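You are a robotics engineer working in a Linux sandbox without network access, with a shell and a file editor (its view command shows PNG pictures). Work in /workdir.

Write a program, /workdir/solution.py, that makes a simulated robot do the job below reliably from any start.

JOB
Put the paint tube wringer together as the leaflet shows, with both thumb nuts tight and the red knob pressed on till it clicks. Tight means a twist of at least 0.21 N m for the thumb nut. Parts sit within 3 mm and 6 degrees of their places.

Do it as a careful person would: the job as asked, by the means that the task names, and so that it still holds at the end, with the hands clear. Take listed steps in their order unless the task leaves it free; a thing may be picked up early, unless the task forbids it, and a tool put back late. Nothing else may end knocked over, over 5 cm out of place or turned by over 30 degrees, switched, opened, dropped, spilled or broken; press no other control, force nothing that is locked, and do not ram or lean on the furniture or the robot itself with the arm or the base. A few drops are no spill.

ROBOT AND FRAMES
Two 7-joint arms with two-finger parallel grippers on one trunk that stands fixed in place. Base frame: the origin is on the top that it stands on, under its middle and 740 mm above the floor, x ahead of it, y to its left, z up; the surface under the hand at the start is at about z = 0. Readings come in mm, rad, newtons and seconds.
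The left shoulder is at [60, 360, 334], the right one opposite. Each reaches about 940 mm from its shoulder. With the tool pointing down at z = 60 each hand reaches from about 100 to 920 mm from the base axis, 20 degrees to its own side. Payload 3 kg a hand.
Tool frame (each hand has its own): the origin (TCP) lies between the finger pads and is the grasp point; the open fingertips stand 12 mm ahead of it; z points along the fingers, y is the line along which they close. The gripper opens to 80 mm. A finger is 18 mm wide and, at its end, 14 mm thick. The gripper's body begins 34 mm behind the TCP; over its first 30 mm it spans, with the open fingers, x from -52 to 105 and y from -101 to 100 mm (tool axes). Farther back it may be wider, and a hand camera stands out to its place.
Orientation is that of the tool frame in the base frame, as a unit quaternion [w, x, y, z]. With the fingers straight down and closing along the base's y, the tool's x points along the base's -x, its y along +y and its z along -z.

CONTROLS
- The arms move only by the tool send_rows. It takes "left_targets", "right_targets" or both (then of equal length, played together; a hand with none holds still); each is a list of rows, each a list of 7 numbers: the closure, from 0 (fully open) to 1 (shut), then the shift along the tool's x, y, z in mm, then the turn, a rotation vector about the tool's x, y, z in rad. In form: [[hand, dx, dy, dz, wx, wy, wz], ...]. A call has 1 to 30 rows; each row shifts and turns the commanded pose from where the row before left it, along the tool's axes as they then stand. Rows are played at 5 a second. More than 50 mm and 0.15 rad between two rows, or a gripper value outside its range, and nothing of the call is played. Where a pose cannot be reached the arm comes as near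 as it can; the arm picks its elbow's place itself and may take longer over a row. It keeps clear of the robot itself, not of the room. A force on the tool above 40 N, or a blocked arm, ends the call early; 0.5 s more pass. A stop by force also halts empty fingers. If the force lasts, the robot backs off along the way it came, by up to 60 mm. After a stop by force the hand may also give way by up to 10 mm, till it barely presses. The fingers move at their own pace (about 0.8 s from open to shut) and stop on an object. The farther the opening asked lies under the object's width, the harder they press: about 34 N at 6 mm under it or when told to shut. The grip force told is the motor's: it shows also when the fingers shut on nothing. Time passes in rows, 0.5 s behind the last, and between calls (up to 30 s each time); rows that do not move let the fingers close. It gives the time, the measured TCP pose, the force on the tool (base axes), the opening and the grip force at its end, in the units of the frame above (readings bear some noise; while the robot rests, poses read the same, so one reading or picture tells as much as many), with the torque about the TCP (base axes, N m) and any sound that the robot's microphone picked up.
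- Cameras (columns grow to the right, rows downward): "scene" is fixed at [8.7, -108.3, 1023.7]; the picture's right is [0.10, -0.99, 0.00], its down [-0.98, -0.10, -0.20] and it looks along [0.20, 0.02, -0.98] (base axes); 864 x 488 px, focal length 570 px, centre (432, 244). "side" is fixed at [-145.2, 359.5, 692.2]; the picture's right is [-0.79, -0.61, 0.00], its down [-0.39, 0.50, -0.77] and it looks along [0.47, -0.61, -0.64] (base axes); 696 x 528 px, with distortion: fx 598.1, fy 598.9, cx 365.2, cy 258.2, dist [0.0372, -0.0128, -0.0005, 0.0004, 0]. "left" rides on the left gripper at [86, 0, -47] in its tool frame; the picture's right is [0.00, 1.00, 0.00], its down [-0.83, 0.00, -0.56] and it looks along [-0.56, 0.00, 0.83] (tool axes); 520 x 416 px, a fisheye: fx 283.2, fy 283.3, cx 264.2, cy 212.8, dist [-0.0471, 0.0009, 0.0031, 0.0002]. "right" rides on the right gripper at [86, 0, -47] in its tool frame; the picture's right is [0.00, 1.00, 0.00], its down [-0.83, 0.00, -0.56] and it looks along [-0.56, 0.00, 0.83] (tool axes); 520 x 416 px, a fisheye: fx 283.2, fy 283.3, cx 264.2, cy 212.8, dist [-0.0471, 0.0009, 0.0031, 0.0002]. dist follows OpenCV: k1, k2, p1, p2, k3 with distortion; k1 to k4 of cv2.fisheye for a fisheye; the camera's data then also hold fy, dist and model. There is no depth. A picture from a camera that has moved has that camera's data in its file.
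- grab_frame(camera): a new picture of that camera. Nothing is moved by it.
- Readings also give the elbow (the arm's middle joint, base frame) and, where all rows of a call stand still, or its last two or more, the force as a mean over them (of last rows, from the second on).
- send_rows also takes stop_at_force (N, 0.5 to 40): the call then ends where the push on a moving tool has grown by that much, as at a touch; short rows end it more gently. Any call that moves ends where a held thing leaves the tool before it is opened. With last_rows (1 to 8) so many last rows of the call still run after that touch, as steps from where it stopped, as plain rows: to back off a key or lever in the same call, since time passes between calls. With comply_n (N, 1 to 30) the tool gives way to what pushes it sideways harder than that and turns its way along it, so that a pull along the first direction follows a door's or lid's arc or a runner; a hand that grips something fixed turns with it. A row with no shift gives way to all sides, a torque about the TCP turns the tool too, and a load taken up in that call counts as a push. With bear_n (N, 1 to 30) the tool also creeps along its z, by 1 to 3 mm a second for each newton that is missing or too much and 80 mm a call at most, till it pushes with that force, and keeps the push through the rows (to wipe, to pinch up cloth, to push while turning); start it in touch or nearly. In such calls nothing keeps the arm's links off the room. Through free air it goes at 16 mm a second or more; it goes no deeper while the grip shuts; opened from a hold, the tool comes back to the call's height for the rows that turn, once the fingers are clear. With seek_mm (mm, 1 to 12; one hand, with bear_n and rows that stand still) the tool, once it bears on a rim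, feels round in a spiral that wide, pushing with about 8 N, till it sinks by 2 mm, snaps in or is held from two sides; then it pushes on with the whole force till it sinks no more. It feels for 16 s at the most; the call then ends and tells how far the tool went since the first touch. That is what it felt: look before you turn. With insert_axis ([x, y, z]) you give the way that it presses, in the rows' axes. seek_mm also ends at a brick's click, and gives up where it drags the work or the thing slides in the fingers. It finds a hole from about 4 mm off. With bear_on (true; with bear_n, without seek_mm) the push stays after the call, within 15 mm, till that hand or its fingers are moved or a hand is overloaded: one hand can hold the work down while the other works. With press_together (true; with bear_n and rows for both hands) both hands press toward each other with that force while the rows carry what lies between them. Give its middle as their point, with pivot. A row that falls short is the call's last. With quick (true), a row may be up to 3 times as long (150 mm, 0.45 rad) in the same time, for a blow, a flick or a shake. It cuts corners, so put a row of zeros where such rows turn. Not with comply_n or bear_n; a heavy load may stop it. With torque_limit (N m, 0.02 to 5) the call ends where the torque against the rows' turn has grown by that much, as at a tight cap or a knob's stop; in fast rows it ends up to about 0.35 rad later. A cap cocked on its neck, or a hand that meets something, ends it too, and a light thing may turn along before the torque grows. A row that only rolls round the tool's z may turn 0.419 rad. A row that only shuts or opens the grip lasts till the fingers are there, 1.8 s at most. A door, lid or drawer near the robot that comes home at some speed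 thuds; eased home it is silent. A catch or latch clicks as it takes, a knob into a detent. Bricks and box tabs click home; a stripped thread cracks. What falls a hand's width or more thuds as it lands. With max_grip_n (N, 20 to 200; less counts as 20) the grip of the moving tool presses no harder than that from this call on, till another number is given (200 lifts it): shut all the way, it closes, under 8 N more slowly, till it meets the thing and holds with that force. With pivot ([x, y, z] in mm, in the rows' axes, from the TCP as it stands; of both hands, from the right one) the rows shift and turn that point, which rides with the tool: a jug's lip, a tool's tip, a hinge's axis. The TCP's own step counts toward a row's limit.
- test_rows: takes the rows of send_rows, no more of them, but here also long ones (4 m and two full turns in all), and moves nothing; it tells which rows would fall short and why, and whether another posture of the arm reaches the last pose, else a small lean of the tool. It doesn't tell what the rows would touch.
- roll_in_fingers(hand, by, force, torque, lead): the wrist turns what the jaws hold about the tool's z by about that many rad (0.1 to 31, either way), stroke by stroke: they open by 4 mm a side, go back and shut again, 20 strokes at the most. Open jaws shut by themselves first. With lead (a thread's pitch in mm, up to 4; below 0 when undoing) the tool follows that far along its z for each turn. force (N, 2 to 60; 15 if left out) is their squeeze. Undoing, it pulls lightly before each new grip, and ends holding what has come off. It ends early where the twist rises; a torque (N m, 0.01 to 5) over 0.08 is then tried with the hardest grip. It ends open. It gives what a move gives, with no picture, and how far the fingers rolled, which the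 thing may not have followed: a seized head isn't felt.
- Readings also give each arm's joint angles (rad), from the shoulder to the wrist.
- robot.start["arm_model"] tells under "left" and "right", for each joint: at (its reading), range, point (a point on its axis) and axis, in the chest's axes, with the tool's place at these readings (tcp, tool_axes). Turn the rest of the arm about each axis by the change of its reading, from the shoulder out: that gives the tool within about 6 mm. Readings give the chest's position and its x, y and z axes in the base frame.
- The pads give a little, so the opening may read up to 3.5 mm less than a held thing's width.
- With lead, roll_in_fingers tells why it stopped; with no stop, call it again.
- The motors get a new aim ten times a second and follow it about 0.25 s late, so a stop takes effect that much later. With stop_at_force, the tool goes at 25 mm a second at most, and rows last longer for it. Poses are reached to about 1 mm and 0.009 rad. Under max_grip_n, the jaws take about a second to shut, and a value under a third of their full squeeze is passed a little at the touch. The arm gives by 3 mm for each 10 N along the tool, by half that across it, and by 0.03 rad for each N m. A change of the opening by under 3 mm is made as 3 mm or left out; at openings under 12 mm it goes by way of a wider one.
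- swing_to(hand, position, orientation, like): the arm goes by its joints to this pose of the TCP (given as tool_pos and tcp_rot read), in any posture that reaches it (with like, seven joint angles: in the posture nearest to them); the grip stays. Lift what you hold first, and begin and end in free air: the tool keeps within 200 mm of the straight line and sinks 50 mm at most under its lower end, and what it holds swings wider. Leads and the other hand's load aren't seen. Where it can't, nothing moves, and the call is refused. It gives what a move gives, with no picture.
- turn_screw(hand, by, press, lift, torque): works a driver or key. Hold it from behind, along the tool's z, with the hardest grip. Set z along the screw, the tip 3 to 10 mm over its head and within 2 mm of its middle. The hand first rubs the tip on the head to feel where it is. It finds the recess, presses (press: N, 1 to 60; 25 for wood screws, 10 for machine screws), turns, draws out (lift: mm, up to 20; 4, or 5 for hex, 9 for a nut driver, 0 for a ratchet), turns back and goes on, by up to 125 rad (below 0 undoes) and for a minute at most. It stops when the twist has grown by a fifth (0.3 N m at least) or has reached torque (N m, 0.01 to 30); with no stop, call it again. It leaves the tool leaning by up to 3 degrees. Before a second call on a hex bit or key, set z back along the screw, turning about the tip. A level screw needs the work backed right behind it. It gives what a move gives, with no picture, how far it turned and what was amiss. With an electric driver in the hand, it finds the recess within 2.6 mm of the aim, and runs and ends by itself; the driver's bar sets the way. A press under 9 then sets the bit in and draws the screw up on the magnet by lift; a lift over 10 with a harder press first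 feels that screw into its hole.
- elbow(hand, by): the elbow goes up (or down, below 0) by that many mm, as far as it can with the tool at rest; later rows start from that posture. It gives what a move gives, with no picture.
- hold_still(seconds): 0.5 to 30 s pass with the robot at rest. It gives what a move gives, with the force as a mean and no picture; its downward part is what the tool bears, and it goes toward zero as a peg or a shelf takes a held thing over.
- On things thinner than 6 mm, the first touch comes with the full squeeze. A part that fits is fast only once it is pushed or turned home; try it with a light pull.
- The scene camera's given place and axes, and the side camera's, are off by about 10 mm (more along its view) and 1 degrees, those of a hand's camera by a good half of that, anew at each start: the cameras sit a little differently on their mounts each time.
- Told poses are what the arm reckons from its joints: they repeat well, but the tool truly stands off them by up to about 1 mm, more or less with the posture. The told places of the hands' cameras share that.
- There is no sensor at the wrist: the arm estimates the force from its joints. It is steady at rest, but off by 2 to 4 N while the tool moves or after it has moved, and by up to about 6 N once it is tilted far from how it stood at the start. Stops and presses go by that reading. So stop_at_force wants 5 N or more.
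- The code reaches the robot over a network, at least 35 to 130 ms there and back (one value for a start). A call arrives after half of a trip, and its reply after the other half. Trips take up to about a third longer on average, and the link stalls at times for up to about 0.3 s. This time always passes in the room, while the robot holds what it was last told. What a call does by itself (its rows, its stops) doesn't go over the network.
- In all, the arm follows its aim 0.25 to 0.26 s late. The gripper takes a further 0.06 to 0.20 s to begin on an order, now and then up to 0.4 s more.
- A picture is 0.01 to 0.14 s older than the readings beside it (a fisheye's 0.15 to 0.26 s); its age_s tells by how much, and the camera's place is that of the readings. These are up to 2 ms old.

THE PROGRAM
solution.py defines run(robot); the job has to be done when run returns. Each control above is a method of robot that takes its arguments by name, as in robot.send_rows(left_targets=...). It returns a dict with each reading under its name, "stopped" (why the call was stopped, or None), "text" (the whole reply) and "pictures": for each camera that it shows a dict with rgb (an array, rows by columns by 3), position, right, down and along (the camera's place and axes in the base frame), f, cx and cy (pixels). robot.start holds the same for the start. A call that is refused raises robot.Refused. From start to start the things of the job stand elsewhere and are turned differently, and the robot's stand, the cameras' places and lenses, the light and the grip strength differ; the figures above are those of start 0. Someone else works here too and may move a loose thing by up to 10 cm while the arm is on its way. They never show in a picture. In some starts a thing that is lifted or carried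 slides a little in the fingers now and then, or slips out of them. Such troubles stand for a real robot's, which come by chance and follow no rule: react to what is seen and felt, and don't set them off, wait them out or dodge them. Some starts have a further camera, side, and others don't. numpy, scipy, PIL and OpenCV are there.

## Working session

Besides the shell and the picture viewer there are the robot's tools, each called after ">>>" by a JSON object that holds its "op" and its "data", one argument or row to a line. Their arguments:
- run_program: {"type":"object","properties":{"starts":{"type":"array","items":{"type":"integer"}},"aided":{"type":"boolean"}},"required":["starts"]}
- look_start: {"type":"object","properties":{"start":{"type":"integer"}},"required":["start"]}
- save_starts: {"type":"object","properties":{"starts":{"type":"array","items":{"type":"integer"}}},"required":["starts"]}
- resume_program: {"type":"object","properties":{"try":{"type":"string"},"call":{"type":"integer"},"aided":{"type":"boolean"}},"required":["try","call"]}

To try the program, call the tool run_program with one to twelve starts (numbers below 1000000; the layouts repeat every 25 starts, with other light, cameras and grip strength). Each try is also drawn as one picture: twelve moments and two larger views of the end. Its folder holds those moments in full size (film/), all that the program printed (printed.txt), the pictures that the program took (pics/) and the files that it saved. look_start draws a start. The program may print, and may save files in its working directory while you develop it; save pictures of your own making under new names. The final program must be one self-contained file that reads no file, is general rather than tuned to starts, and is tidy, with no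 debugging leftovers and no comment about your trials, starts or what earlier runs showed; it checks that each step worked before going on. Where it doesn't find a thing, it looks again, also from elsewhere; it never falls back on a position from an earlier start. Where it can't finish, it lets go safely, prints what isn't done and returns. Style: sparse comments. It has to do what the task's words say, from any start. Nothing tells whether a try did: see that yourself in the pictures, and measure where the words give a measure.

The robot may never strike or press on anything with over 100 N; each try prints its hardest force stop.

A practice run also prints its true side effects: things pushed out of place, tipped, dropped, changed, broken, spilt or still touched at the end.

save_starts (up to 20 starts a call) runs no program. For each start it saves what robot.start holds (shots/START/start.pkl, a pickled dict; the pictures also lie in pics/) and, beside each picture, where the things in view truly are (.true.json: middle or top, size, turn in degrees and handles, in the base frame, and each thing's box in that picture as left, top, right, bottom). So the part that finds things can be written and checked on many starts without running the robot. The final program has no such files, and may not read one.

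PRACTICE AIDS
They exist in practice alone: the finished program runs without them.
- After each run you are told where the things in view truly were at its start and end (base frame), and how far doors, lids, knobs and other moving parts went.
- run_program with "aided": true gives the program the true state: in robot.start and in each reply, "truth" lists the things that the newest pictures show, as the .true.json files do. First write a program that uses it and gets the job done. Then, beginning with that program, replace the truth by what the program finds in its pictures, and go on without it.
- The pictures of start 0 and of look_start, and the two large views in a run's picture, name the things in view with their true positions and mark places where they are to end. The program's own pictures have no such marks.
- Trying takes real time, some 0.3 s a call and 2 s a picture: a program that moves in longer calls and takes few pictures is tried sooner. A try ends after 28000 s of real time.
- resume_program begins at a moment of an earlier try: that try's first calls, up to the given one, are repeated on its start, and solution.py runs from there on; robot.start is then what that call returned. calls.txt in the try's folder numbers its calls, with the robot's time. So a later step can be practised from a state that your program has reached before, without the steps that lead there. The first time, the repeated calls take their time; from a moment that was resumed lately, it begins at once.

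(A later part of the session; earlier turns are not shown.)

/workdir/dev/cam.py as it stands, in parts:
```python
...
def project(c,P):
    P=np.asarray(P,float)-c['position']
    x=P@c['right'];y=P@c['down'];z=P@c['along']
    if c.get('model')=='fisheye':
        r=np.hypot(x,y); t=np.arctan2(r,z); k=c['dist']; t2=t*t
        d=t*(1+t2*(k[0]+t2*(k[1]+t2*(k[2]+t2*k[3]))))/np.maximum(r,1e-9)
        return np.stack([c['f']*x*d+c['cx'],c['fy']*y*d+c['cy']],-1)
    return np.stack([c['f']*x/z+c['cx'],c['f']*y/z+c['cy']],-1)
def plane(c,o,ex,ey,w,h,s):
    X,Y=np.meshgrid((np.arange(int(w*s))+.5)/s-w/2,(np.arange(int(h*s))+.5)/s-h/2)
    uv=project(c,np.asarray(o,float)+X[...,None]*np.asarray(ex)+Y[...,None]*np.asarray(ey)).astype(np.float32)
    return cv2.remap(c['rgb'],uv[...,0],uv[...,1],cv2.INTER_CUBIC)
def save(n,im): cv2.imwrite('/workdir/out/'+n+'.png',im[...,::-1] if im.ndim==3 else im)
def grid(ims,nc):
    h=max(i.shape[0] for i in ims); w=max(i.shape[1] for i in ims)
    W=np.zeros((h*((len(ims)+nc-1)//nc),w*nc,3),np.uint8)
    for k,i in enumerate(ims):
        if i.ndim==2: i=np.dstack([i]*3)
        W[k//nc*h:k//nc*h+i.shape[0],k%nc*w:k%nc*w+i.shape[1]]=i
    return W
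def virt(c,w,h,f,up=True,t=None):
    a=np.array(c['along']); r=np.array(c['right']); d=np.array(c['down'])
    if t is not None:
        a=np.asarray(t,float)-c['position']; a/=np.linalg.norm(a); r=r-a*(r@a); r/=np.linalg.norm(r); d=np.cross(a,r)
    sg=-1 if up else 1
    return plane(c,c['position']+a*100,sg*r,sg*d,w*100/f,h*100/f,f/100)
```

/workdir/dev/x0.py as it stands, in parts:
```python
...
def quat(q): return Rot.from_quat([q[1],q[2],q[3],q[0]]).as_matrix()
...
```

>>> {"op": "run_program", "data": {
  "starts": [5]
}}

```text
start 5: the program ran to its end; ended at 120 s after 101 calls; force stops 0; side effects: none; picture: runs/005_start5/film.png
truly, at the start (base frame, mm): long axle roller middle [167.0, -148.0, 24.0], turned 1.0 degrees; short axle roller middle [111.0, -139.0, 24.0], turned 1.0 degrees; brass pressure block middle [289.0, -156.0, 9.0], turned 51.0 degrees; brass pressure block middle [305.0, -661.0, 9.0], turned 64.0 degrees; bridge plate middle [249.0, -398.0, 4.0], turned -66.0 degrees; tube guide middle [213.0, -538.0, 8.0], turned 113.0 degrees; thumb nut middle [358.0, -339.0, 8.0], turned 123.0 degrees; thumb nut middle [330.0, -539.0, 8.0], turned 169.0 degrees; red hand knob middle [341.0, -25.0, 29.0], turned 63.0 degrees; wheel chock middle [346.0, -13.0, 12.0], turned -117.0 degrees; wringer leaflet middle [557.0, -312.0, 133.0], turned -94.0 degrees
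truly, at the end (base frame, mm): long axle roller middle [167.0, -148.0, 24.0], turned 1.0 degrees; short axle roller middle [111.0, -139.0, 24.0], turned 1.0 degrees; brass pressure block middle [289.0, -156.0, 9.0], turned 51.0 degrees; brass pressure block middle [305.0, -661.0, 9.0], turned 64.0 degrees; bridge plate middle [249.0, -398.0, 4.0], turned -66.0 degrees; tube guide middle [213.0, -538.0, 8.0], turned 113.0 degrees; thumb nut middle [358.0, -339.0, 8.0], turned 123.0 degrees; thumb nut middle [330.0, -539.0, 8.0], turned 169.0 degrees; red hand knob middle [341.0, -25.0, 29.0], turned 63.0 degrees; wringer leaflet middle [557.0, -312.0, 133.0], turned -94.0 degrees; roller cradle middle [139.0, -139.0, 14.0], turned -89.0 degrees; pressure plate middle [399.0, 455.0, 5.0], turned -92.0 degrees
  1.34  1.37  2.56 -1.61  1.27  0.51] None 14.1
swing right [ 295.68 -656.45   66.53] [ 295.2 -656.7   66.5] [-2.56  0.87  1.11  2.69 -2.11  0.39  0.87] [-2.55  0.85  1.11  2.69 -2.11  0.38  0.87] None 3.1
swing right [ 311.97 -646.71   65.26] [ 312.2 -646.6   65.3] [-2.43  0.96  1.31  2.63 -1.46  0.92 -1.03] [-2.4   0.9   1.29  2.63 -1.43  0.86 -1.03] None 4.5
swing right [ 300.45 -670.32   66.53] [ 300.  -670.2   66.3] [-2.55  1.2   1.27  2.49 -1.06  1.   -1.5 ] [-2.54  1.16  1.26  2.49 -1.03  0.98 -1.52] None 2.5
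swing right [ 323.05 -623.99   50.5 ] [ 323.1 -624.2   50.5] [-2.11  0.91  1.29  2.68 -1.79  1.29 -0.52] [-2.12  0.94  1.3   2.68 -1.8   1.33 -0.52] None 3.2
swing right [ 336.97 -524.71   64.26] [ 336.8 -524.7   63.9] [-2.36  1.24  1.36  2.8  -1.66  1.19 -0.69] [-2.34  1.17  1.36  2.8  -1.63  1.13 -0.69] None 2.2
swing right [ 325.45 -548.32   65.53] [ 325.4 -547.9   65.1] [-2.55  1.25  1.24  2.73 -1.29  0.93 -1.19] [-2.56  1.28  1.24  2.73 -1.3   0.95 -1.18] None 2.7
swing right [ 322.85 -498.45   49.5 ] [ 323.1 -498.2   49.8] [-2.29 -0.5   1.98  2.74 -2.26  0.02  0.3 ] [-2.29 -0.48  1.97  2.75 -2.2   0.04  0.23] None 4.6
swing right [ 210.07 -531.09   76.69] [ 210.  -531.3   76.7] [-0.19  0.2  -0.83  2.76 -2.58 -0.28 -0.39] [-0.23  0.2  -0.78  2.75 -2.63 -0.28 -0.32] None 6.5
swing right [ 222.13 -559.51   73.03] [ 222.1 -559.4   73.3] [ 0.39 -1.39 -1.76  2.75 -1.26  1.53 -2.04] [ 0.4  -1.33 -1.76  2.75 -1.23  1.47 -2.06] None 4.7
no ik [ 197.42 -501.3    64.44]
refused it found no way there; nothing moved
swing right [ 260 -520  140] [ 259.7 -520.4  140.2] [ 1.09 -0.17 -1.65  2.64  2.8  -0.51 -3.4 ] [ 1.05 -0.25 -1.57  2.66  2.64 -0.54 -3.22] None 9.3
[ 249.4 -397.6  138.4] [ 0.72 -0.2  -0.78  2.84  2.82 -0.46 -2.9 ] 106.1
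short right [ 249 -398   80] [ 249.  -397.6  108.3] [ 1.2  -0.09 -1.29  2.84  2.88 -0.34 -2.98]
[ 249.  -397.6  108.3] [ 1.2  -0.09 -1.29  2.84  2.88 -0.34 -2.98] 108.3
short right [ 249 -398  140] [ 248.8 -398.1  119.6] [ 1.01 -0.15 -1.07  2.85  2.78 -0.39 -2.86]
[ 248.8 -398.1  119.6] [ 1.01 -0.15 -1.07  2.85  2.78 -0.39 -2.86] 110.4
[ 289.8 -259.4  150.1] [ 1.93 -0.14 -1.42  2.65  2.86 -0.53 -2.38] 112.9
[ 251.5 -449.8  149.2] [ 0.9  -0.36 -1.11  2.83  2.52 -0.57 -2.79] 116.3
[ 219.6 -499.7  149.7] [ 0.61 -0.36 -1.11  2.82  2.53 -0.57 -3.09] 118.3
right hand would fall short: row 3, 4, 5, 6, 7, 8 (row 3: the arm would meet the robot's body; short by 8.0 mm and 0.0 rad; no clear posture reaches the last pose from here)
```

```bash
cd /workdir; d=$(ls -d runs/*|tail -1); echo $d; cut -c1-220 $d/printed.txt | head -48
```

```text
runs/005_start5
swing right [ 330. -130.  300.] [ 329.6 -129.5  299.7] [ 0.08 -0.69  0.6   2.69  0.42  1.08  0.36] [ 0.1  -0.68  0.59  2.7   0.4   1.07  0.38] None 6.1
tool_pos: [329.6, -129.5, 299.7]
right_tcp_rot: [0.003, -0.001, 1.0, -0.002]
right_wrist_force: [0.9, -1.0, -0.9]
right_moment: [0.22, 0.03, 0.17]
right_gripper_width: 80.0
right_finger_force: 0.1
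right_joint angles: [0.098, -0.681, 0.59, 2.697, 0.403, 1.07, 0.375]
right_elbow: [-89.0, -328.0, 623.1]
chest position: [-0.2, 0.1, 334.0]
chest axes: [[1.0, 0.0, 0.0], [0.0, 1.0, 0.0], [0.0, 0.0, 1.0]]
swing left [330.    42.75 374.64] [329.9  43.  374.8] [ 0.08 -0.77  0.5   2.76  1.48  1.1  -1.83] [ 0.12 -0.76  0.46  2.77  1.47  1.07 -1.83] None 6.1
swing right [ 330. -130.  300.] [ 330.2 -129.9  299.9] [ 0.09 -0.68  0.59  2.69  0.41  1.08  0.37] [ 0.1  -0.68  0.59  2.69  0.41  1.07  0.37] None 5.1
swing right [ 330. -130.  300.] [ 329.9 -129.9  300.2] [ 0.41 -0.59  0.29  2.71  0.19  1.02 -1.02] [ 0.44 -0.59  0.26  2.71  0.17  1.01 -1.01] None 3.7
swing right [ 330. -130.  300.] [ 329.8 -129.8  299.8] [ 0.74 -0.57 -0.03  2.71 -0.02  1.   -2.42] [ 0.76 -0.57 -0.05  2.71 -0.03  1.   -2.41] None 3.8
swing right [ 330. -130.  300.] [ 330.  -130.   300.2] [-0.16 -0.82  0.81  2.67  0.61  1.18  0.99] [-0.12 -0.79  0.78  2.68  0.58  1.16  1.02] None 6.4
swing right [ 330. -130.  300.] [ 329.8 -130.2  300.2] [ 0.03 -0.71  0.65  2.69  0.46  1.1   0.33] [ 0.04 -0.7   0.64  2.69  0.46  1.09  0.33] None 2.8
swing right [ 330. -130.  300.] [ 330.2 -130.1  300. ] [-1.39  1.24  1.42  2.61 -2.7  -0.42  1.07] [-1.39  1.2   1.39  2.62 -2.58 -0.43  0.94] None 5.0
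swing right [ 330. -130.  300.] [ 330.1 -130.1  300. ] [-1.33  1.04  2.17  2.64 -0.82  1.36  1.39] [-1.34  1.03  2.17  2.64 -0.82  1.35  1.38] None 4.2
swing right [ 330 -560  300] [ 329.8 -560.6  300.2] [-2.49  1.42  2.11  2.65 -1.02  1.67  0.24] [-2.49  1.41  2.11  2.65 -1.01  1.67  0.23] None 2.8
no ik [ -0.   184.65 214.71]
swing left [330 200 300] [330.2 199.7 299.9] [-0.54 -1.23  0.93  2.74  0.86  1.48 -1.96] [-0.47 -1.15  0.89  2.75  0.81  1.42 -1.91] None 39.3
swing left [171.31  30.21 230.37] [171.3  29.7 230.5] [-0.13 -0.72  1.1   2.65  1.03  1.5  -2.67] [-0.06 -0.65  1.04  2.65  0.99  1.43 -2.63] None 1.8
refused it found no way there; nothing moved
swing left [ 218.42 -171.2   264.18] [ 218.5 -171.8  264. ] [-0.51 -0.7   1.52  2.23  1.37  1.25 -1.93] [-0.51 -0.65  1.54  2.23  1.33  1.2  -1.92] None 4.0
swing left [400 300 400] [399.9 300.1 399.9] [-1.09 -1.21  0.83  2.45  0.77  1.7  -0.6 ] [-1.11 -1.22  0.83  2.45  0.78  1.71 -0.61] None 3.6
swing right [ 319.29 -667.97   65.26] [ 319.5 -668.2   64.8] [-2.51  1.43  1.38  2.57 -1.65  1.35  0.51] [-2.48  1.34  1.37  2.56 -1.61  1.27  0.51] None 14.1
swing right [ 295.68 -656.45   66.53] [ 295.2 -656.7   66.5] [-2.56  0.87  1.11  2.69 -2.11  0.39  0.87] [-2.55  0.85  1.11  2.69 -2.11  0.38  0.87] None 3.1
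swing right [ 311.97 -646.71   65.26] [ 312.2 -646.6   65.3] [-2.43  0.96  1.31  2.63 -1.46  0.92 -1.03] [-2.4   0.9   1.29  2.63 -1.43  0.86 -1.03] None 4.5
swing right [ 300.45 -670.32   66.53] [ 300.  -670.2   66.3] [-2.55  1.2   1.27  2.49 -1.06  1.   -1.5 ] [-2.54  1.16  1.26  2.49 -1.03  0.98 -1.52] None 2.5
swing right [ 323.05 -623.99   50.5 ] [ 323.1 -624.2   50.5] [-2.11  0.91  1.29  2.68 -1.79  1.29 -0.52] [-2.12  0.94  1.3   2.68 -1.8   1.33 -0.52] None 3.2
swing right [ 336.97 -524.71   64.26] [ 336.8 -524.7   63.9] [-2.36  1.24  1.36  2.8  -1.66  1.19 -0.69] [-2.34  1.17  1.36  2.8  -1.63  1.13 -0.69] None 2.2
swing right [ 325.45 -548.32   65.53] [ 325.4 -547.9   65.1] [-2.55  1.25  1.24  2.73 -1.29  0.93 -1.19] [-2.56  1.28  1.24  2.73 -1.3   0.95 -1.18] None 2.7
swing right [ 322.85 -498.45   49.5 ] [ 323.1 -498.2   49.8] [-2.29 -0.5   1.98  2.74 -2.26  0.02  0.3 ] [-2.29 -0.48  1.97  2.75 -2.2   0.04  0.23] None 4.6
swing right [ 210.07 -531.09   76.69] [ 210.  -531.3   76.7] [-0.19  0.2  -0.83  2.76 -2.58 -0.28 -0.39] [-0.23  0.2  -0.78  2.75 -2.63 -0.28 -0.32] None 6.5
swing right [ 222.13 -559.51   73.03] [ 222.1 -559.4   73.3] [ 0.39 -1.39 -1.76  2.75 -1.26  1.53 -2.04] [ 0.4  -1.33 -1.76  2.75 -1.23  1.47 -2.06] None 4.7
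no ik [ 197.42 -501.3    64.44]
refused it found no way there; nothing moved
swing right [ 260 -520  140] [ 259.7 -520.4  140.2] [ 1.09 -0.17 -1.65  2.64  2.8  -0.51 -3.4 ] [ 1.05 -0.25 -1.57  2.66  2.64 -0.54 -3.22] None 9.3
[ 249.4 -397.6  138.4] [ 0.72 -0.2  -0.78  2.84  2.82 -0.46 -2.9 ] 106.1
short right [ 249 -398   80] [ 249.  -397.6  108.3] [ 1.2  -0.09 -1.29  2.84  2.88 -0.34 -2.98]
[ 249.  -397.6  108.3] [ 1.2  -0.09 -1.29  2.84  2.88 -0.34 -2.98] 108.3
short right [ 249 -398  140] [ 248.8 -398.1  119.6] [ 1.01 -0.15 -1.07  2.85  2.78 -0.39 -2.86]
[ 248.8 -398.1  119.6] [ 1.01 -0.15 -1.07  2.85  2.78 -0.39 -2.86] 110.4
[ 289.8 -259.4  150.1] [ 1.93 -0.14 -1.42  2.65  2.86 -0.53 -2.38] 112.9
[ 251.5 -449.8  149.2] [ 0.9  -0.36 -1.11  2.83  2.52 -0.57 -2.79] 116.3
[ 219.6 -499.7  149.7] [ 0.61 -0.36 -1.11  2.82  2.53 -0.57 -3.09] 118.3
right hand would fall short: row 3, 4, 5, 6, 7, 8 (row 3: the arm would meet the robot's body; short by 8.0 mm and 0.0 rad; no clear posture reaches the last pose from here)
```

```bash
cd /workdir/dev;  python3 -c "
from cam import *
from x0 import quat
L=lambda n:pickle.load(open(f'../runs/005_start5/{n}.pkl','rb'))[0]
ims=[]
for i in (0,1,2,5):
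    c=L(f'grip{i}'); r=pickle.load(open(f'../runs/005_start5/gripR{i}.pkl','rb')); p=np.array(r['right_tool_pos'])
    im=plane(c,p+[0,0,60 if i<5 else 0],[-1,0,0],[0,0,-1],260,220,2.2)
    im=(255*(im/255.)**0.6).astype(np.uint8)
    for x in range(-120,121,20): cv2.line(im,(int((130+x)*2.2),0),(int((130+x)*2.2),484),(255,255,0) if x==0 else (0,110,110),1)
    for z in range(-100,101,20): cv2.line(im,(0,int((110+z)*2.2)),(572,int((110+z)*2.2)),(255,255,0) if z==(60 if i<5 else 0) else (0,110,110),1)
    ims.append(im); print(c['position']-p)
ims+=[L('self1')['rgb'],L('self2')['rgb']]
save('a',grid(ims,3))
ims=[virt(L(n),480,400,330) for n in ('mast0','mast1','base1')]
ims+=[virt(L(f'block{i}'),240,200,700,t=[305,-661,9]) for i in range(5)]+[virt(L(f'nut{i}'),240,200,700,t=[330,-539,8]) for i in range(3)]+[virt(L(f'guide{i}'),240,200,350,t=[213,-538,8]) for i in range(2)]
g=grid(ims[3:],6); g=(255*(g/255.)**0.7).astype(np.uint8)
save('b',np.vstack([grid(ims[:3],3),g]))
"
```

```text
[  0.7 261.   30.9]
[  1.  261.   30.5]
[  1.1 260.8  31. ]
[  0.7 261.2  30.8]
```

View /workdir/out/a.png

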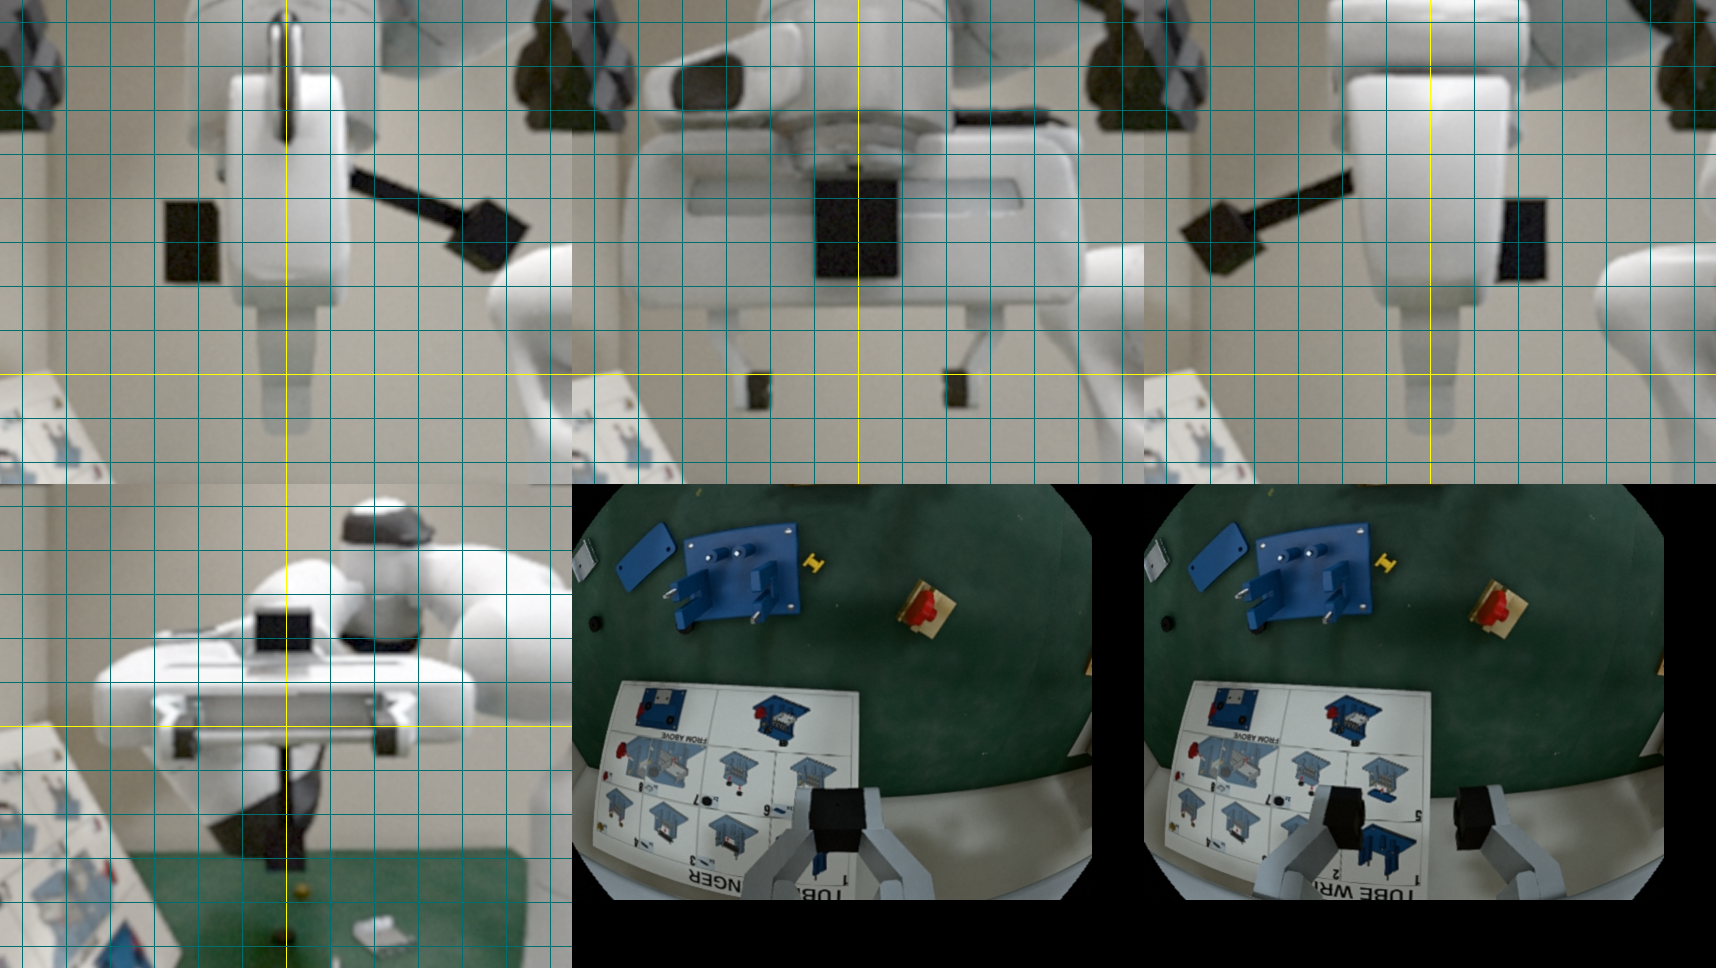

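View /workdir/out/b.png

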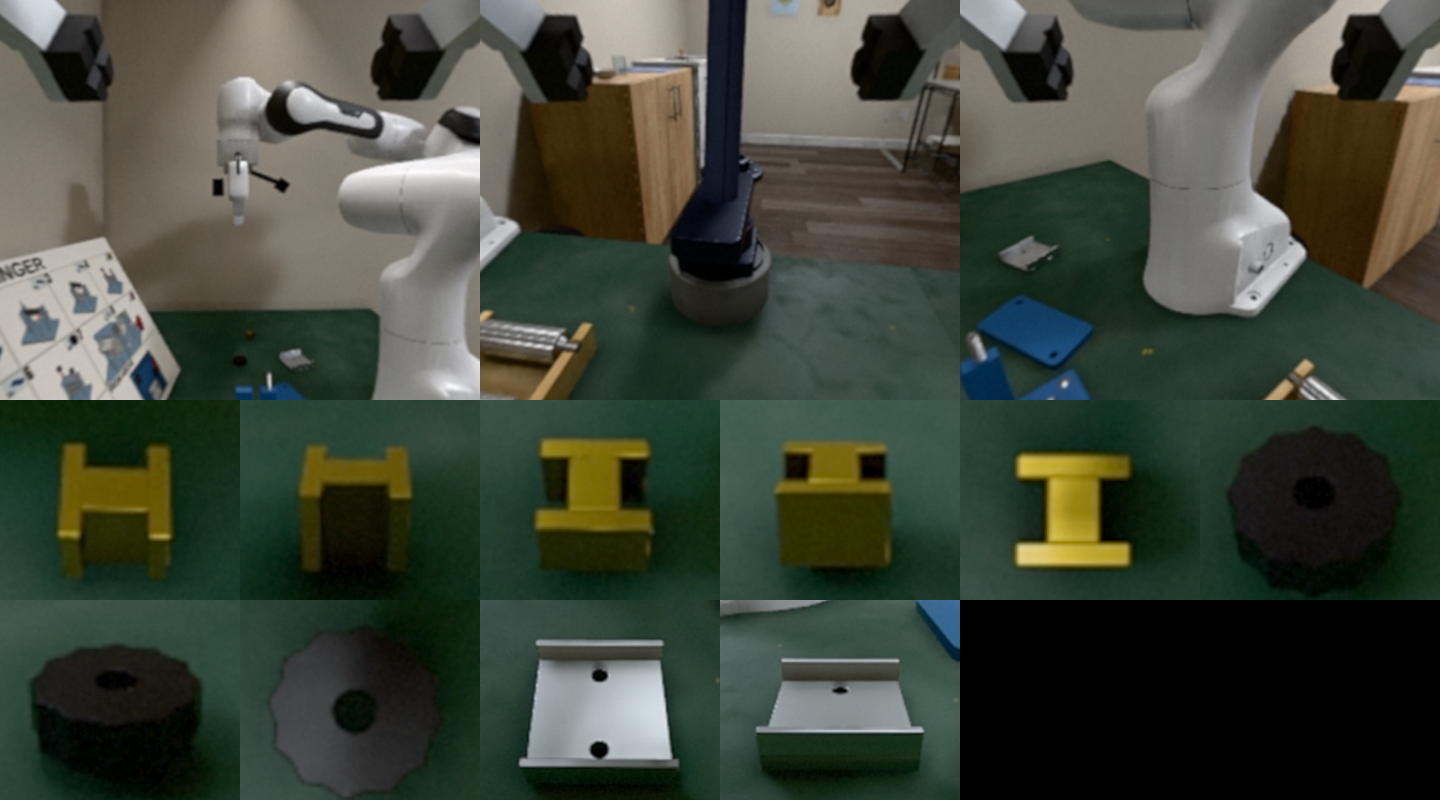

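```bash
cd /workdir/dev;  python3 -c "
from cam import *
L=lambda n:pickle.load(open(f'../runs/004_start5/{n}.pkl','rb'))[0]
def g(im,w,h,s):
    im=(255*(im/255.)**0.6).astype(np.uint8); o=im.copy()
    for x in range(-100,101,10): cv2.line(o,(int((w/2+x)*s),0),(int((w/2+x)*s),2000),(255,255,0) if x%50==0 else (255,255,255),1)
    for z in range(-100,101,10): cv2.line(o,(0,int((h/2+z)*s)),(2000,int((h/2+z)*s)),(255,255,0) if z%50==0 else (255,255,255),1)
    return cv2.addWeighted(im,.75,o,.25,0)
ims=[g(plane(L('frame11'),[310,-250,10],[0,-1,0],[-1,0,0],170,170,3.2),170,170,3.2),
g(plane(L('frame5'),[310,-250+52,50],[-1,0,0],[0,0,-1],170,170,3.2),170,170,3.2),
g(plane(L('frame5'),[310,-250-42,50],[-1,0,0],[0,0,-1],170,170,3.2),170,170,3.2)]
save('a',grid(ims,3))
"
```

```text
(no output)
```

View /workdir/out/a.png

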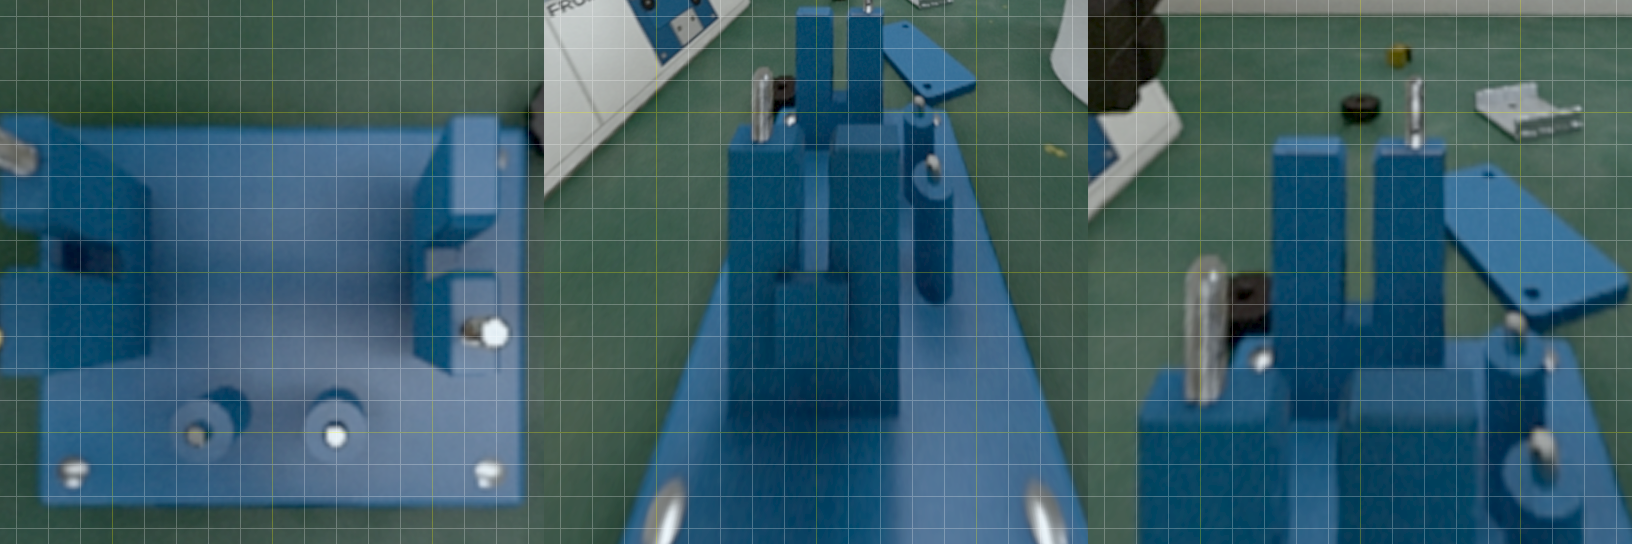

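```bash
cd /workdir/dev; cat > fit0.py <<'E'
import numpy as np, cv2, pickle
from scipy.spatial.transform import Rotation as Rot
from cam import project, save, grid
from x0 import quat
np.set_printoptions(precision=2,suppress=True,linewidth=200)
AX={'z':np.eye(3),'y':np.array([[0,1,0],[0,0,1],[1,0,0.]]),'x':np.array([[0,0,1],[1,0,0],[0,1,0.]])}
def prism(poly,lo,hi,axis='z',smooth=False,hole=False,scale=1.):
    """returns planes, edges (A,B,n1,n2,smooth)"""
    poly=np.asarray(poly,float); n=len(poly); M=AX[axis]
    e=np.roll(poly,-1,0)-poly
    if (poly[:,0]*e[:,1]-poly[:,1]*e[:,0]).sum()<0: poly=poly[::-1]; e=np.roll(poly,-1,0)-poly
    N=np.c_[e[:,1],-e[:,0],np.zeros(n)]; N/=np.linalg.norm(N,axis=1)[:,None]
    a=np.c_[poly,np.full(n,lo)]; b=np.c_[poly,np.full(n,hi)]; Z=np.tile([0,0,1.],(n,1))
    A=np.r_[a,b,a]; B=np.r_[np.roll(a,-1,0),np.roll(b,-1,0),b]; n1=np.r_[N,N,N]; n2=np.r_[-Z,Z,np.roll(N,1,0)]
    sm=np.r_[np.zeros(2*n,bool),np.full(n,smooth)]
    PN=np.r_[N,[[0,0,1],[0,0,-1]]]; D=np.r_[(N*a).sum(1),hi,-lo]
    if hole:
        return None,(A[n:2*n]@M.T,B[n:2*n]@M.T,Z@M.T,Z@M.T,sm[:n])
    return (PN@M.T,D),(A@M.T,B@M.T,n1@M.T,n2@M.T,sm)
def rect(x0,x1,y0,y1): return [(x0,y0),(x1,y0),(x1,y1),(x0,y1)]
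def circ(x,y,r,n=24):
    a=np.arange(n)*2*np.pi/n; return np.c_[x+r*np.cos(a),y+r*np.sin(a)]
def box(x0,x1,y0,y1,z0,z1): return prism(rect(min(x0,x1),max(x0,x1),min(y0,y1),max(y0,y1)),z0,z1)
def cyl(x,y,r,lo,hi,axis='z',n=24): return prism(circ(x,y,r,n),lo,hi,axis,True)
def cat(parts): return [np.concatenate([p[1][i] for p in parts]) for i in range(5)]
def samples(parts,step):
    A,B,n1,n2,sm=cat(parts); L=np.linalg.norm(B-A,axis=1); k=np.maximum(1,np.round(L/step)).astype(int)
    idx=np.repeat(np.arange(len(A)),k); fr=np.concatenate([(np.arange(j)+.5)/j for j in k])
    own=np.concatenate([np.full(len(p[1][0]),i) for i,p in enumerate(parts)])[idx]
    P=A[idx]+(B-A)[idx]*fr[:,None]; keep=np.ones(len(P),bool)
    for i,p in enumerate(parts):
        if p[0] is not None:
            ish=np.array([q[0] is None for q in parts])[own]
            keep&=(own==i)|ish|((P@p[0][0].T-p[0][1]).max(1)>0.05)
    return idx[keep],fr[keep]
def visible(parts,P,n1,n2,sm,C):
    d=C-P; a=(d*n1).sum(1)>0; b=(d*n2).sum(1)>0; ok=np.where(sm,a!=b,a|b)
    d=d/np.linalg.norm(d,axis=1)[:,None]
    for p in parts:
        if p[0] is None: continue
        N,D=p[0]; num=D-0.08-P@N.T; den=d@N.T
        with np.errstate(all='ignore'): t=num/den
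        ent=np.where(den<0,t,0).max(1); ex=np.where(den>0,t,1e9).min(1)
        ok&=~(ent<ex)
    return ok
def feat(rgb):
    return cv2.GaussianBlur(np.sqrt(rgb.astype(np.float32)+6)*16,(0,0),0.6)
def search(F,uv,nrm,L,sig,ta=2):
    s=np.arange(-L-1,L+1.01,0.5); tan=nrm[:,::-1]*[1,-1]; prof=0
    for o in np.linspace(-ta,ta,3):
        g=(uv[:,None]+nrm[:,None]*s[None,:,None]+tan[:,None]*o).astype(np.float32)
        prof=prof+cv2.remap(F,g[...,0],g[...,1],cv2.INTER_LINEAR)/3
    m=np.linalg.norm(prof[:,2:]-prof[:,:-2],axis=2); s=s[1:-1]
    pk=(m[:,1:-1]>=m[:,2:])&(m[:,1:-1]>m[:,:-2])
    k=np.argmax(pk*np.minimum(m[:,1:-1],20)*np.exp(-0.5*(s[1:-1]/sig)**2),1)+1; i=np.arange(len(k))
    a,b,c=m[i,k-1],m[i,k],m[i,k+1]
    return s[k]+0.5*np.clip(0.5*(a-c)/np.minimum(a-2*b+c,-1e-6),-1,1),b*pk[i,k-1]
def corrected(view,cal):
    c,r=view[0],view[1]; side=view[2] if len(view)>2 else 'right'
    R=quat(r[side+'_tcp_rot']); D=R@Rot.from_rotvec(cal[3:]/100).as_matrix()@R.T
    return dict(c,position=c['position']+R@cal[:3],right=D@c['right'],down=D@c['down'],along=D@c['along'])
def pose(x): return np.asarray(x[:3]),Rot.from_rotvec(np.asarray(x[3:6])/100).as_matrix()
def fit(build,par,free,x,xfree,cal,calfree,views,step=2.,sched=(10,8,6,4,3,2,2,1.5,1.5),ta=2,R0=np.eye(3),quiet=False):
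    par=dict(par); x=np.array(x,float); cal=np.array(cal,float); Fs=[feat(v[0]['rgb']) for v in views]
    for L in sched:
        parts=build(par); idx,fr=samples(parts,step)
        def pts(par,x):
            A,B=cat(build(par))[:2]; p,R=pose(x); return (A[idx]+(B-A)[idx]*fr[:,None])@(R@R0).T+p
        A,B,n1,n2,sm=cat(parts); Pl=A[idx]+(B-A)[idx]*fr[:,None]; T=(B-A)[idx]; T/=np.linalg.norm(T,axis=1)[:,None]
        p,R=pose(x); R=R@R0; P=pts(par,x); var=[]
        fr_=free if L<=4 else []
        for k in fr_: var.append((pts(dict(par,**{k:par[k]+0.05}),x),cal))
        for k in xfree: var.append((pts(par,x+np.eye(6)[k]*0.05),cal))
        for k in calfree: var.append((P,cal+np.eye(6)[k]*0.05))
        J=[];r=[];w=[];dbg=[]
        for v,F in zip(views,Fs):
            c=corrected(v,cal); ok=visible(parts,Pl,n1[idx],n2[idx],sm[idx],(c['position']-p)@R)
            uv=project(c,P); ok&=(uv[:,0]>5)&(uv[:,0]<515)&(uv[:,1]>5)&(uv[:,1]<295)
            uv=uv[ok]; t=project(c,P[ok]+T[ok]@R.T*0.1)-uv; nr=t[:,::-1]*[1,-1]; nr/=np.linalg.norm(nr,axis=1)[:,None]
            d,m=search(F,uv,nr,L,L*0.6,ta)
            J.append(np.stack([((project(corrected(v,cc),Q[ok])-uv)*nr).sum(1)/0.05 for Q,cc in var],1)); r.append(d); w.append(np.clip((m-2)/6,0,1)); dbg.append((uv,uv+nr*d[:,None],w[-1]))
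        J=np.concatenate(J); r=np.concatenate(r); w0=np.concatenate(w); dx=np.zeros(J.shape[1])
        for it in range(8):
            e=r-J@dx; w=w0/(1+(e/max(0.4,L/5))**2); H=J.T@(J*w[:,None])+np.eye(len(dx))*0.5; dx=np.linalg.solve(H,J.T@(w*r))
        for k,dv in zip(fr_,dx): par[k]+=dv
        x[list(xfree)]+=dx[len(fr_):len(fr_)+len(xfree)]; cal[list(calfree)]+=dx[len(fr_)+len(xfree):]
    if not quiet:
        print('med',np.median(np.abs(e[w0>.5])).round(2),len(e),'x',x,'cal',cal); print({k:round(float(v),2) for k,v in par.items()})
    return par,x,cal,dbg
def show(view,dbg,k=3,size=None,gam=0.6):
    im=(255*(view[0]['rgb']/255.)**gam).astype(np.uint8); uv,m,w=dbg
    lo=np.maximum(uv.min(0)-8,0).astype(int); hi=(uv.max(0)+8).astype(int)
    if size: k=min(size/(hi-lo))
    im=cv2.resize(im[lo[1]:hi[1],lo[0]:hi[0]],None,fx=k,fy=k,interpolation=cv2.INTER_CUBIC)
    for a in uv: cv2.circle(im,tuple(np.round(((a-lo+.5)*k-.5)*16).astype(int)),12,(255,0,255),-1,cv2.LINE_AA,4)
    return im
E
cat > f1.py <<'E'
from fit0 import *
def frame(p):
    o=[box(p['x0'],p['x1'],-p['wy'],p['wy'],0,p['hb'])]
    for s in (1,-1):
        for t in (1,-1):
            o.append(prism([(p['hb'],t*p['sl']),(p['top']-p['ch'],t*p['sl']),(p['top'],t*(p['sl']+p['cw'])),(p['top'],t*p['ux']),(p['hb'],t*p['ux'])],*sorted((s*p['yi'],s*p['yo'])),'y'))
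        o.append(box(-p['sl'],p['sl'],s*p['yi'],s*p['yo'],p['hb'],p['sb']))
        o.append(cyl(s*p['sx'],s*p['sy'],p['sr'],p['top'],p['st']))
        o.append(cyl(p['px'],s*p['py'],p['pr'],p['hb'],p['ph']))
        o.append(cyl(p['px'],s*p['py'],p['gr'],p['ph'],p['gh']))
        for x in ('c0','c1'): o.append(prism(circ(p[x],s*p['cy'],p['cr'],12),0,p['hb']+p['cz'],hole=True))
    o.append(box(-p['bx'],p['bx'],p['yo'],p['by'],p['b0'],p['b1']))
    return o
par=dict(x0=-73,x1=45,wy=75,hb=8,sl=4.5,top=90,ch=2,cw=1,ux=26,yi=41,yo=51,sb=38,sx=17,sy=46,sr=3,st=111,px=-42,py=17,pr=7,ph=48,gr=2.5,gh=55,c0=-63,c1=35,cy=65,cr=4.5,cz=0.5,bx=10,by=55,b0=30,b1=50)
if __name__=='__main__':
    views=[pickle.load(open(f'../runs/004_start5/frame{i}.pkl','rb')) for i in range(12)]
    p,x,cal,dbg=fit(frame,par,[],[310,-253,0,0,0,0],[0,1,5],np.zeros(6),range(6),views,sched=(14,12,10,8,6,5))
    p,x,cal,dbg=fit(frame,par,[k for k in par if k not in('cz',)],x,[0,1,5],cal,range(6),views,sched=(4,4,4,4,4,3,3,3,2,2,2,1.5,1.5))
    pickle.dump((p,x,cal),open('frame5.pkl','wb'))
    save('a',grid([show(views[i],dbg[i],size=600) for i in (2,3,5,7,9,11)],3))
E
time python3 f1.py
```

```text
Traceback (most recent call last):
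  File "/workdir/dev/f1.py", line 17, in <module>
    p,x,cal,dbg=fit(frame,par,[],[310,-253,0,0,0,0],[0,1,5],np.zeros(6),range(6),views,sched=(14,12,10,8,6,5))
                ~~~^^^^^^^^^^^^^^^^^^^^^^^^^^^^^^^^^^^^^^^^^^^^^^^^^^^^^^^^^^^^^^^^^^^^^^^^^^^^^^^^^^^^^^^^^^^
  File "/workdir/dev/fit0.py", line 77, in fit
    c=corrected(v,cal); ok=visible(parts,Pl,n1[idx],n2[idx],sm[idx],(c['position']-p)@R)
  File "/workdir/dev/fit0.py", line 60, in corrected
    R=quat(r[side+'_tcp_rot']); D=R@Rot.from_rotvec(cal[3:]/100).as_matrix()@R.T
           ~^^^^^^^^^^^^^^^^^
KeyError: 'right_tcp_rot'

real	0m0.595s
user	0m0.617s
sys	0m0.096s
```

View /workdir/out/a.png

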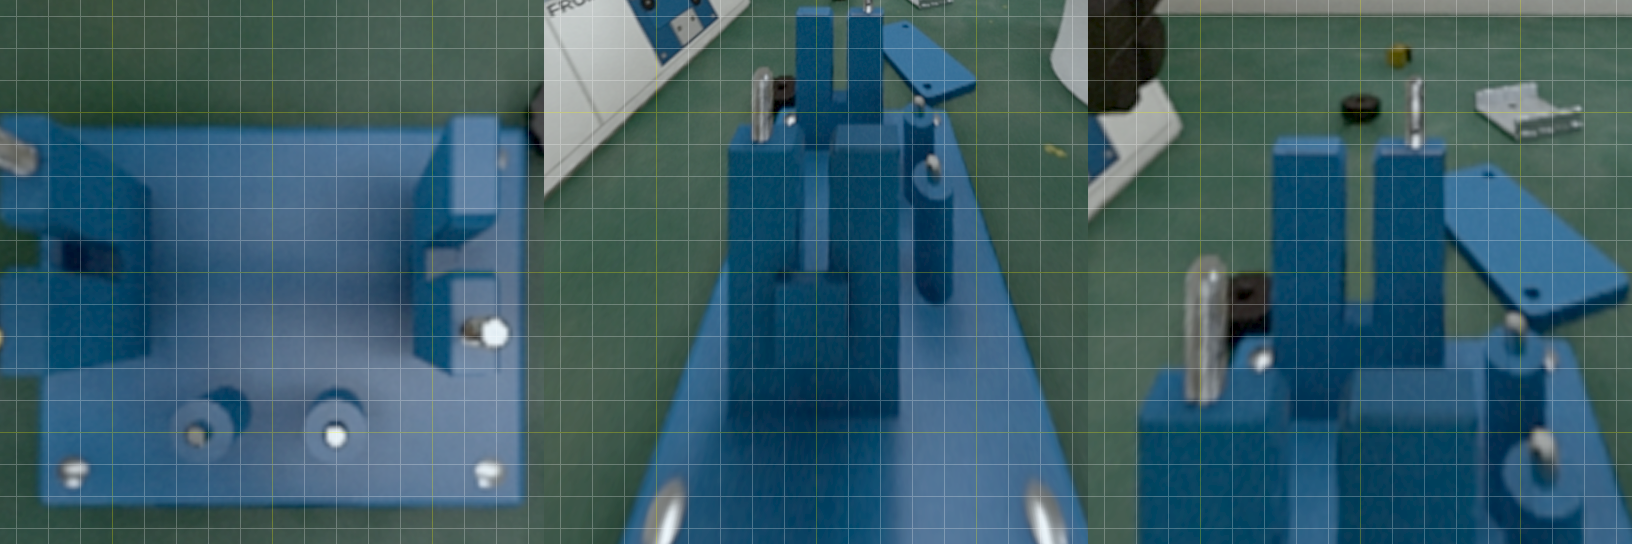

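```bash
cd /workdir/dev; python3 - <<'E'
s=open('fit0.py').read()
s=s.replace("R=quat(r[side+'_tcp_rot']);","R=np.stack([c['right'],c['down'],c['along']],1)@CAM_R.T;").replace("from x0 import quat","from x0 import quat, CAM_R")
s=s.replace("D=R@Rot","D=R@Rot").replace("@R.T\n    return dict","@np.linalg.inv(R)\n    return dict")
open('fit0.py','w').write(s)
E
time python3 f1.py
```

```text
med 0.64 13107 x [ 310.02 -249.45    0.      0.      0.     -0.57] cal [-2.86  0.45  0.14  0.2  -0.4   0.26]
{'x0': -73.0, 'x1': 45.0, 'wy': 75.0, 'hb': 8.0, 'sl': 4.5, 'top': 90.0, 'ch': 2.0, 'cw': 1.0, 'ux': 26.0, 'yi': 41.0, 'yo': 51.0, 'sb': 38.0, 'sx': 17.0, 'sy': 46.0, 'sr': 3.0, 'st': 111.0, 'px': -42.0, 'py': 17.0, 'pr': 7.0, 'ph': 48.0, 'gr': 2.5, 'gh': 55.0, 'c0': -63.0, 'c1': 35.0, 'cy': 65.0, 'cr': 4.5, 'cz': 0.5, 'bx': 10.0, 'by': 55.0, 'b0': 30.0, 'b1': 50.0}
med 0.31 13101 x [ 309.91 -249.56    0.      0.      0.     -0.47] cal [-4.65  0.1   2.    0.04 -0.33  0.19]
{'x0': -71.64, 'x1': 44.64, 'wy': 74.9, 'hb': 8.38, 'sl': 4.6, 'top': 90.95, 'ch': 3.04, 'cw': 1.76, 'ux': 25.83, 'yi': 40.46, 'yo': 49.72, 'sb': 39.62, 'sx': 17.08, 'sy': 44.98, 'sr': 3.19, 'st': 109.61, 'px': -43.1, 'py': 17.05, 'pr': 7.92, 'ph': 50.06, 'gr': 2.09, 'gh': 57.32, 'c0': -62.39, 'c1': 33.78, 'cy': 63.84, 'cr': 3.12, 'cz': 0.5, 'bx': 10.36, 'by': 53.59, 'b0': 32.18, 'b1': 56.08}
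real	0m6.096s
user	0m7.568s
sys	0m0.140s
```

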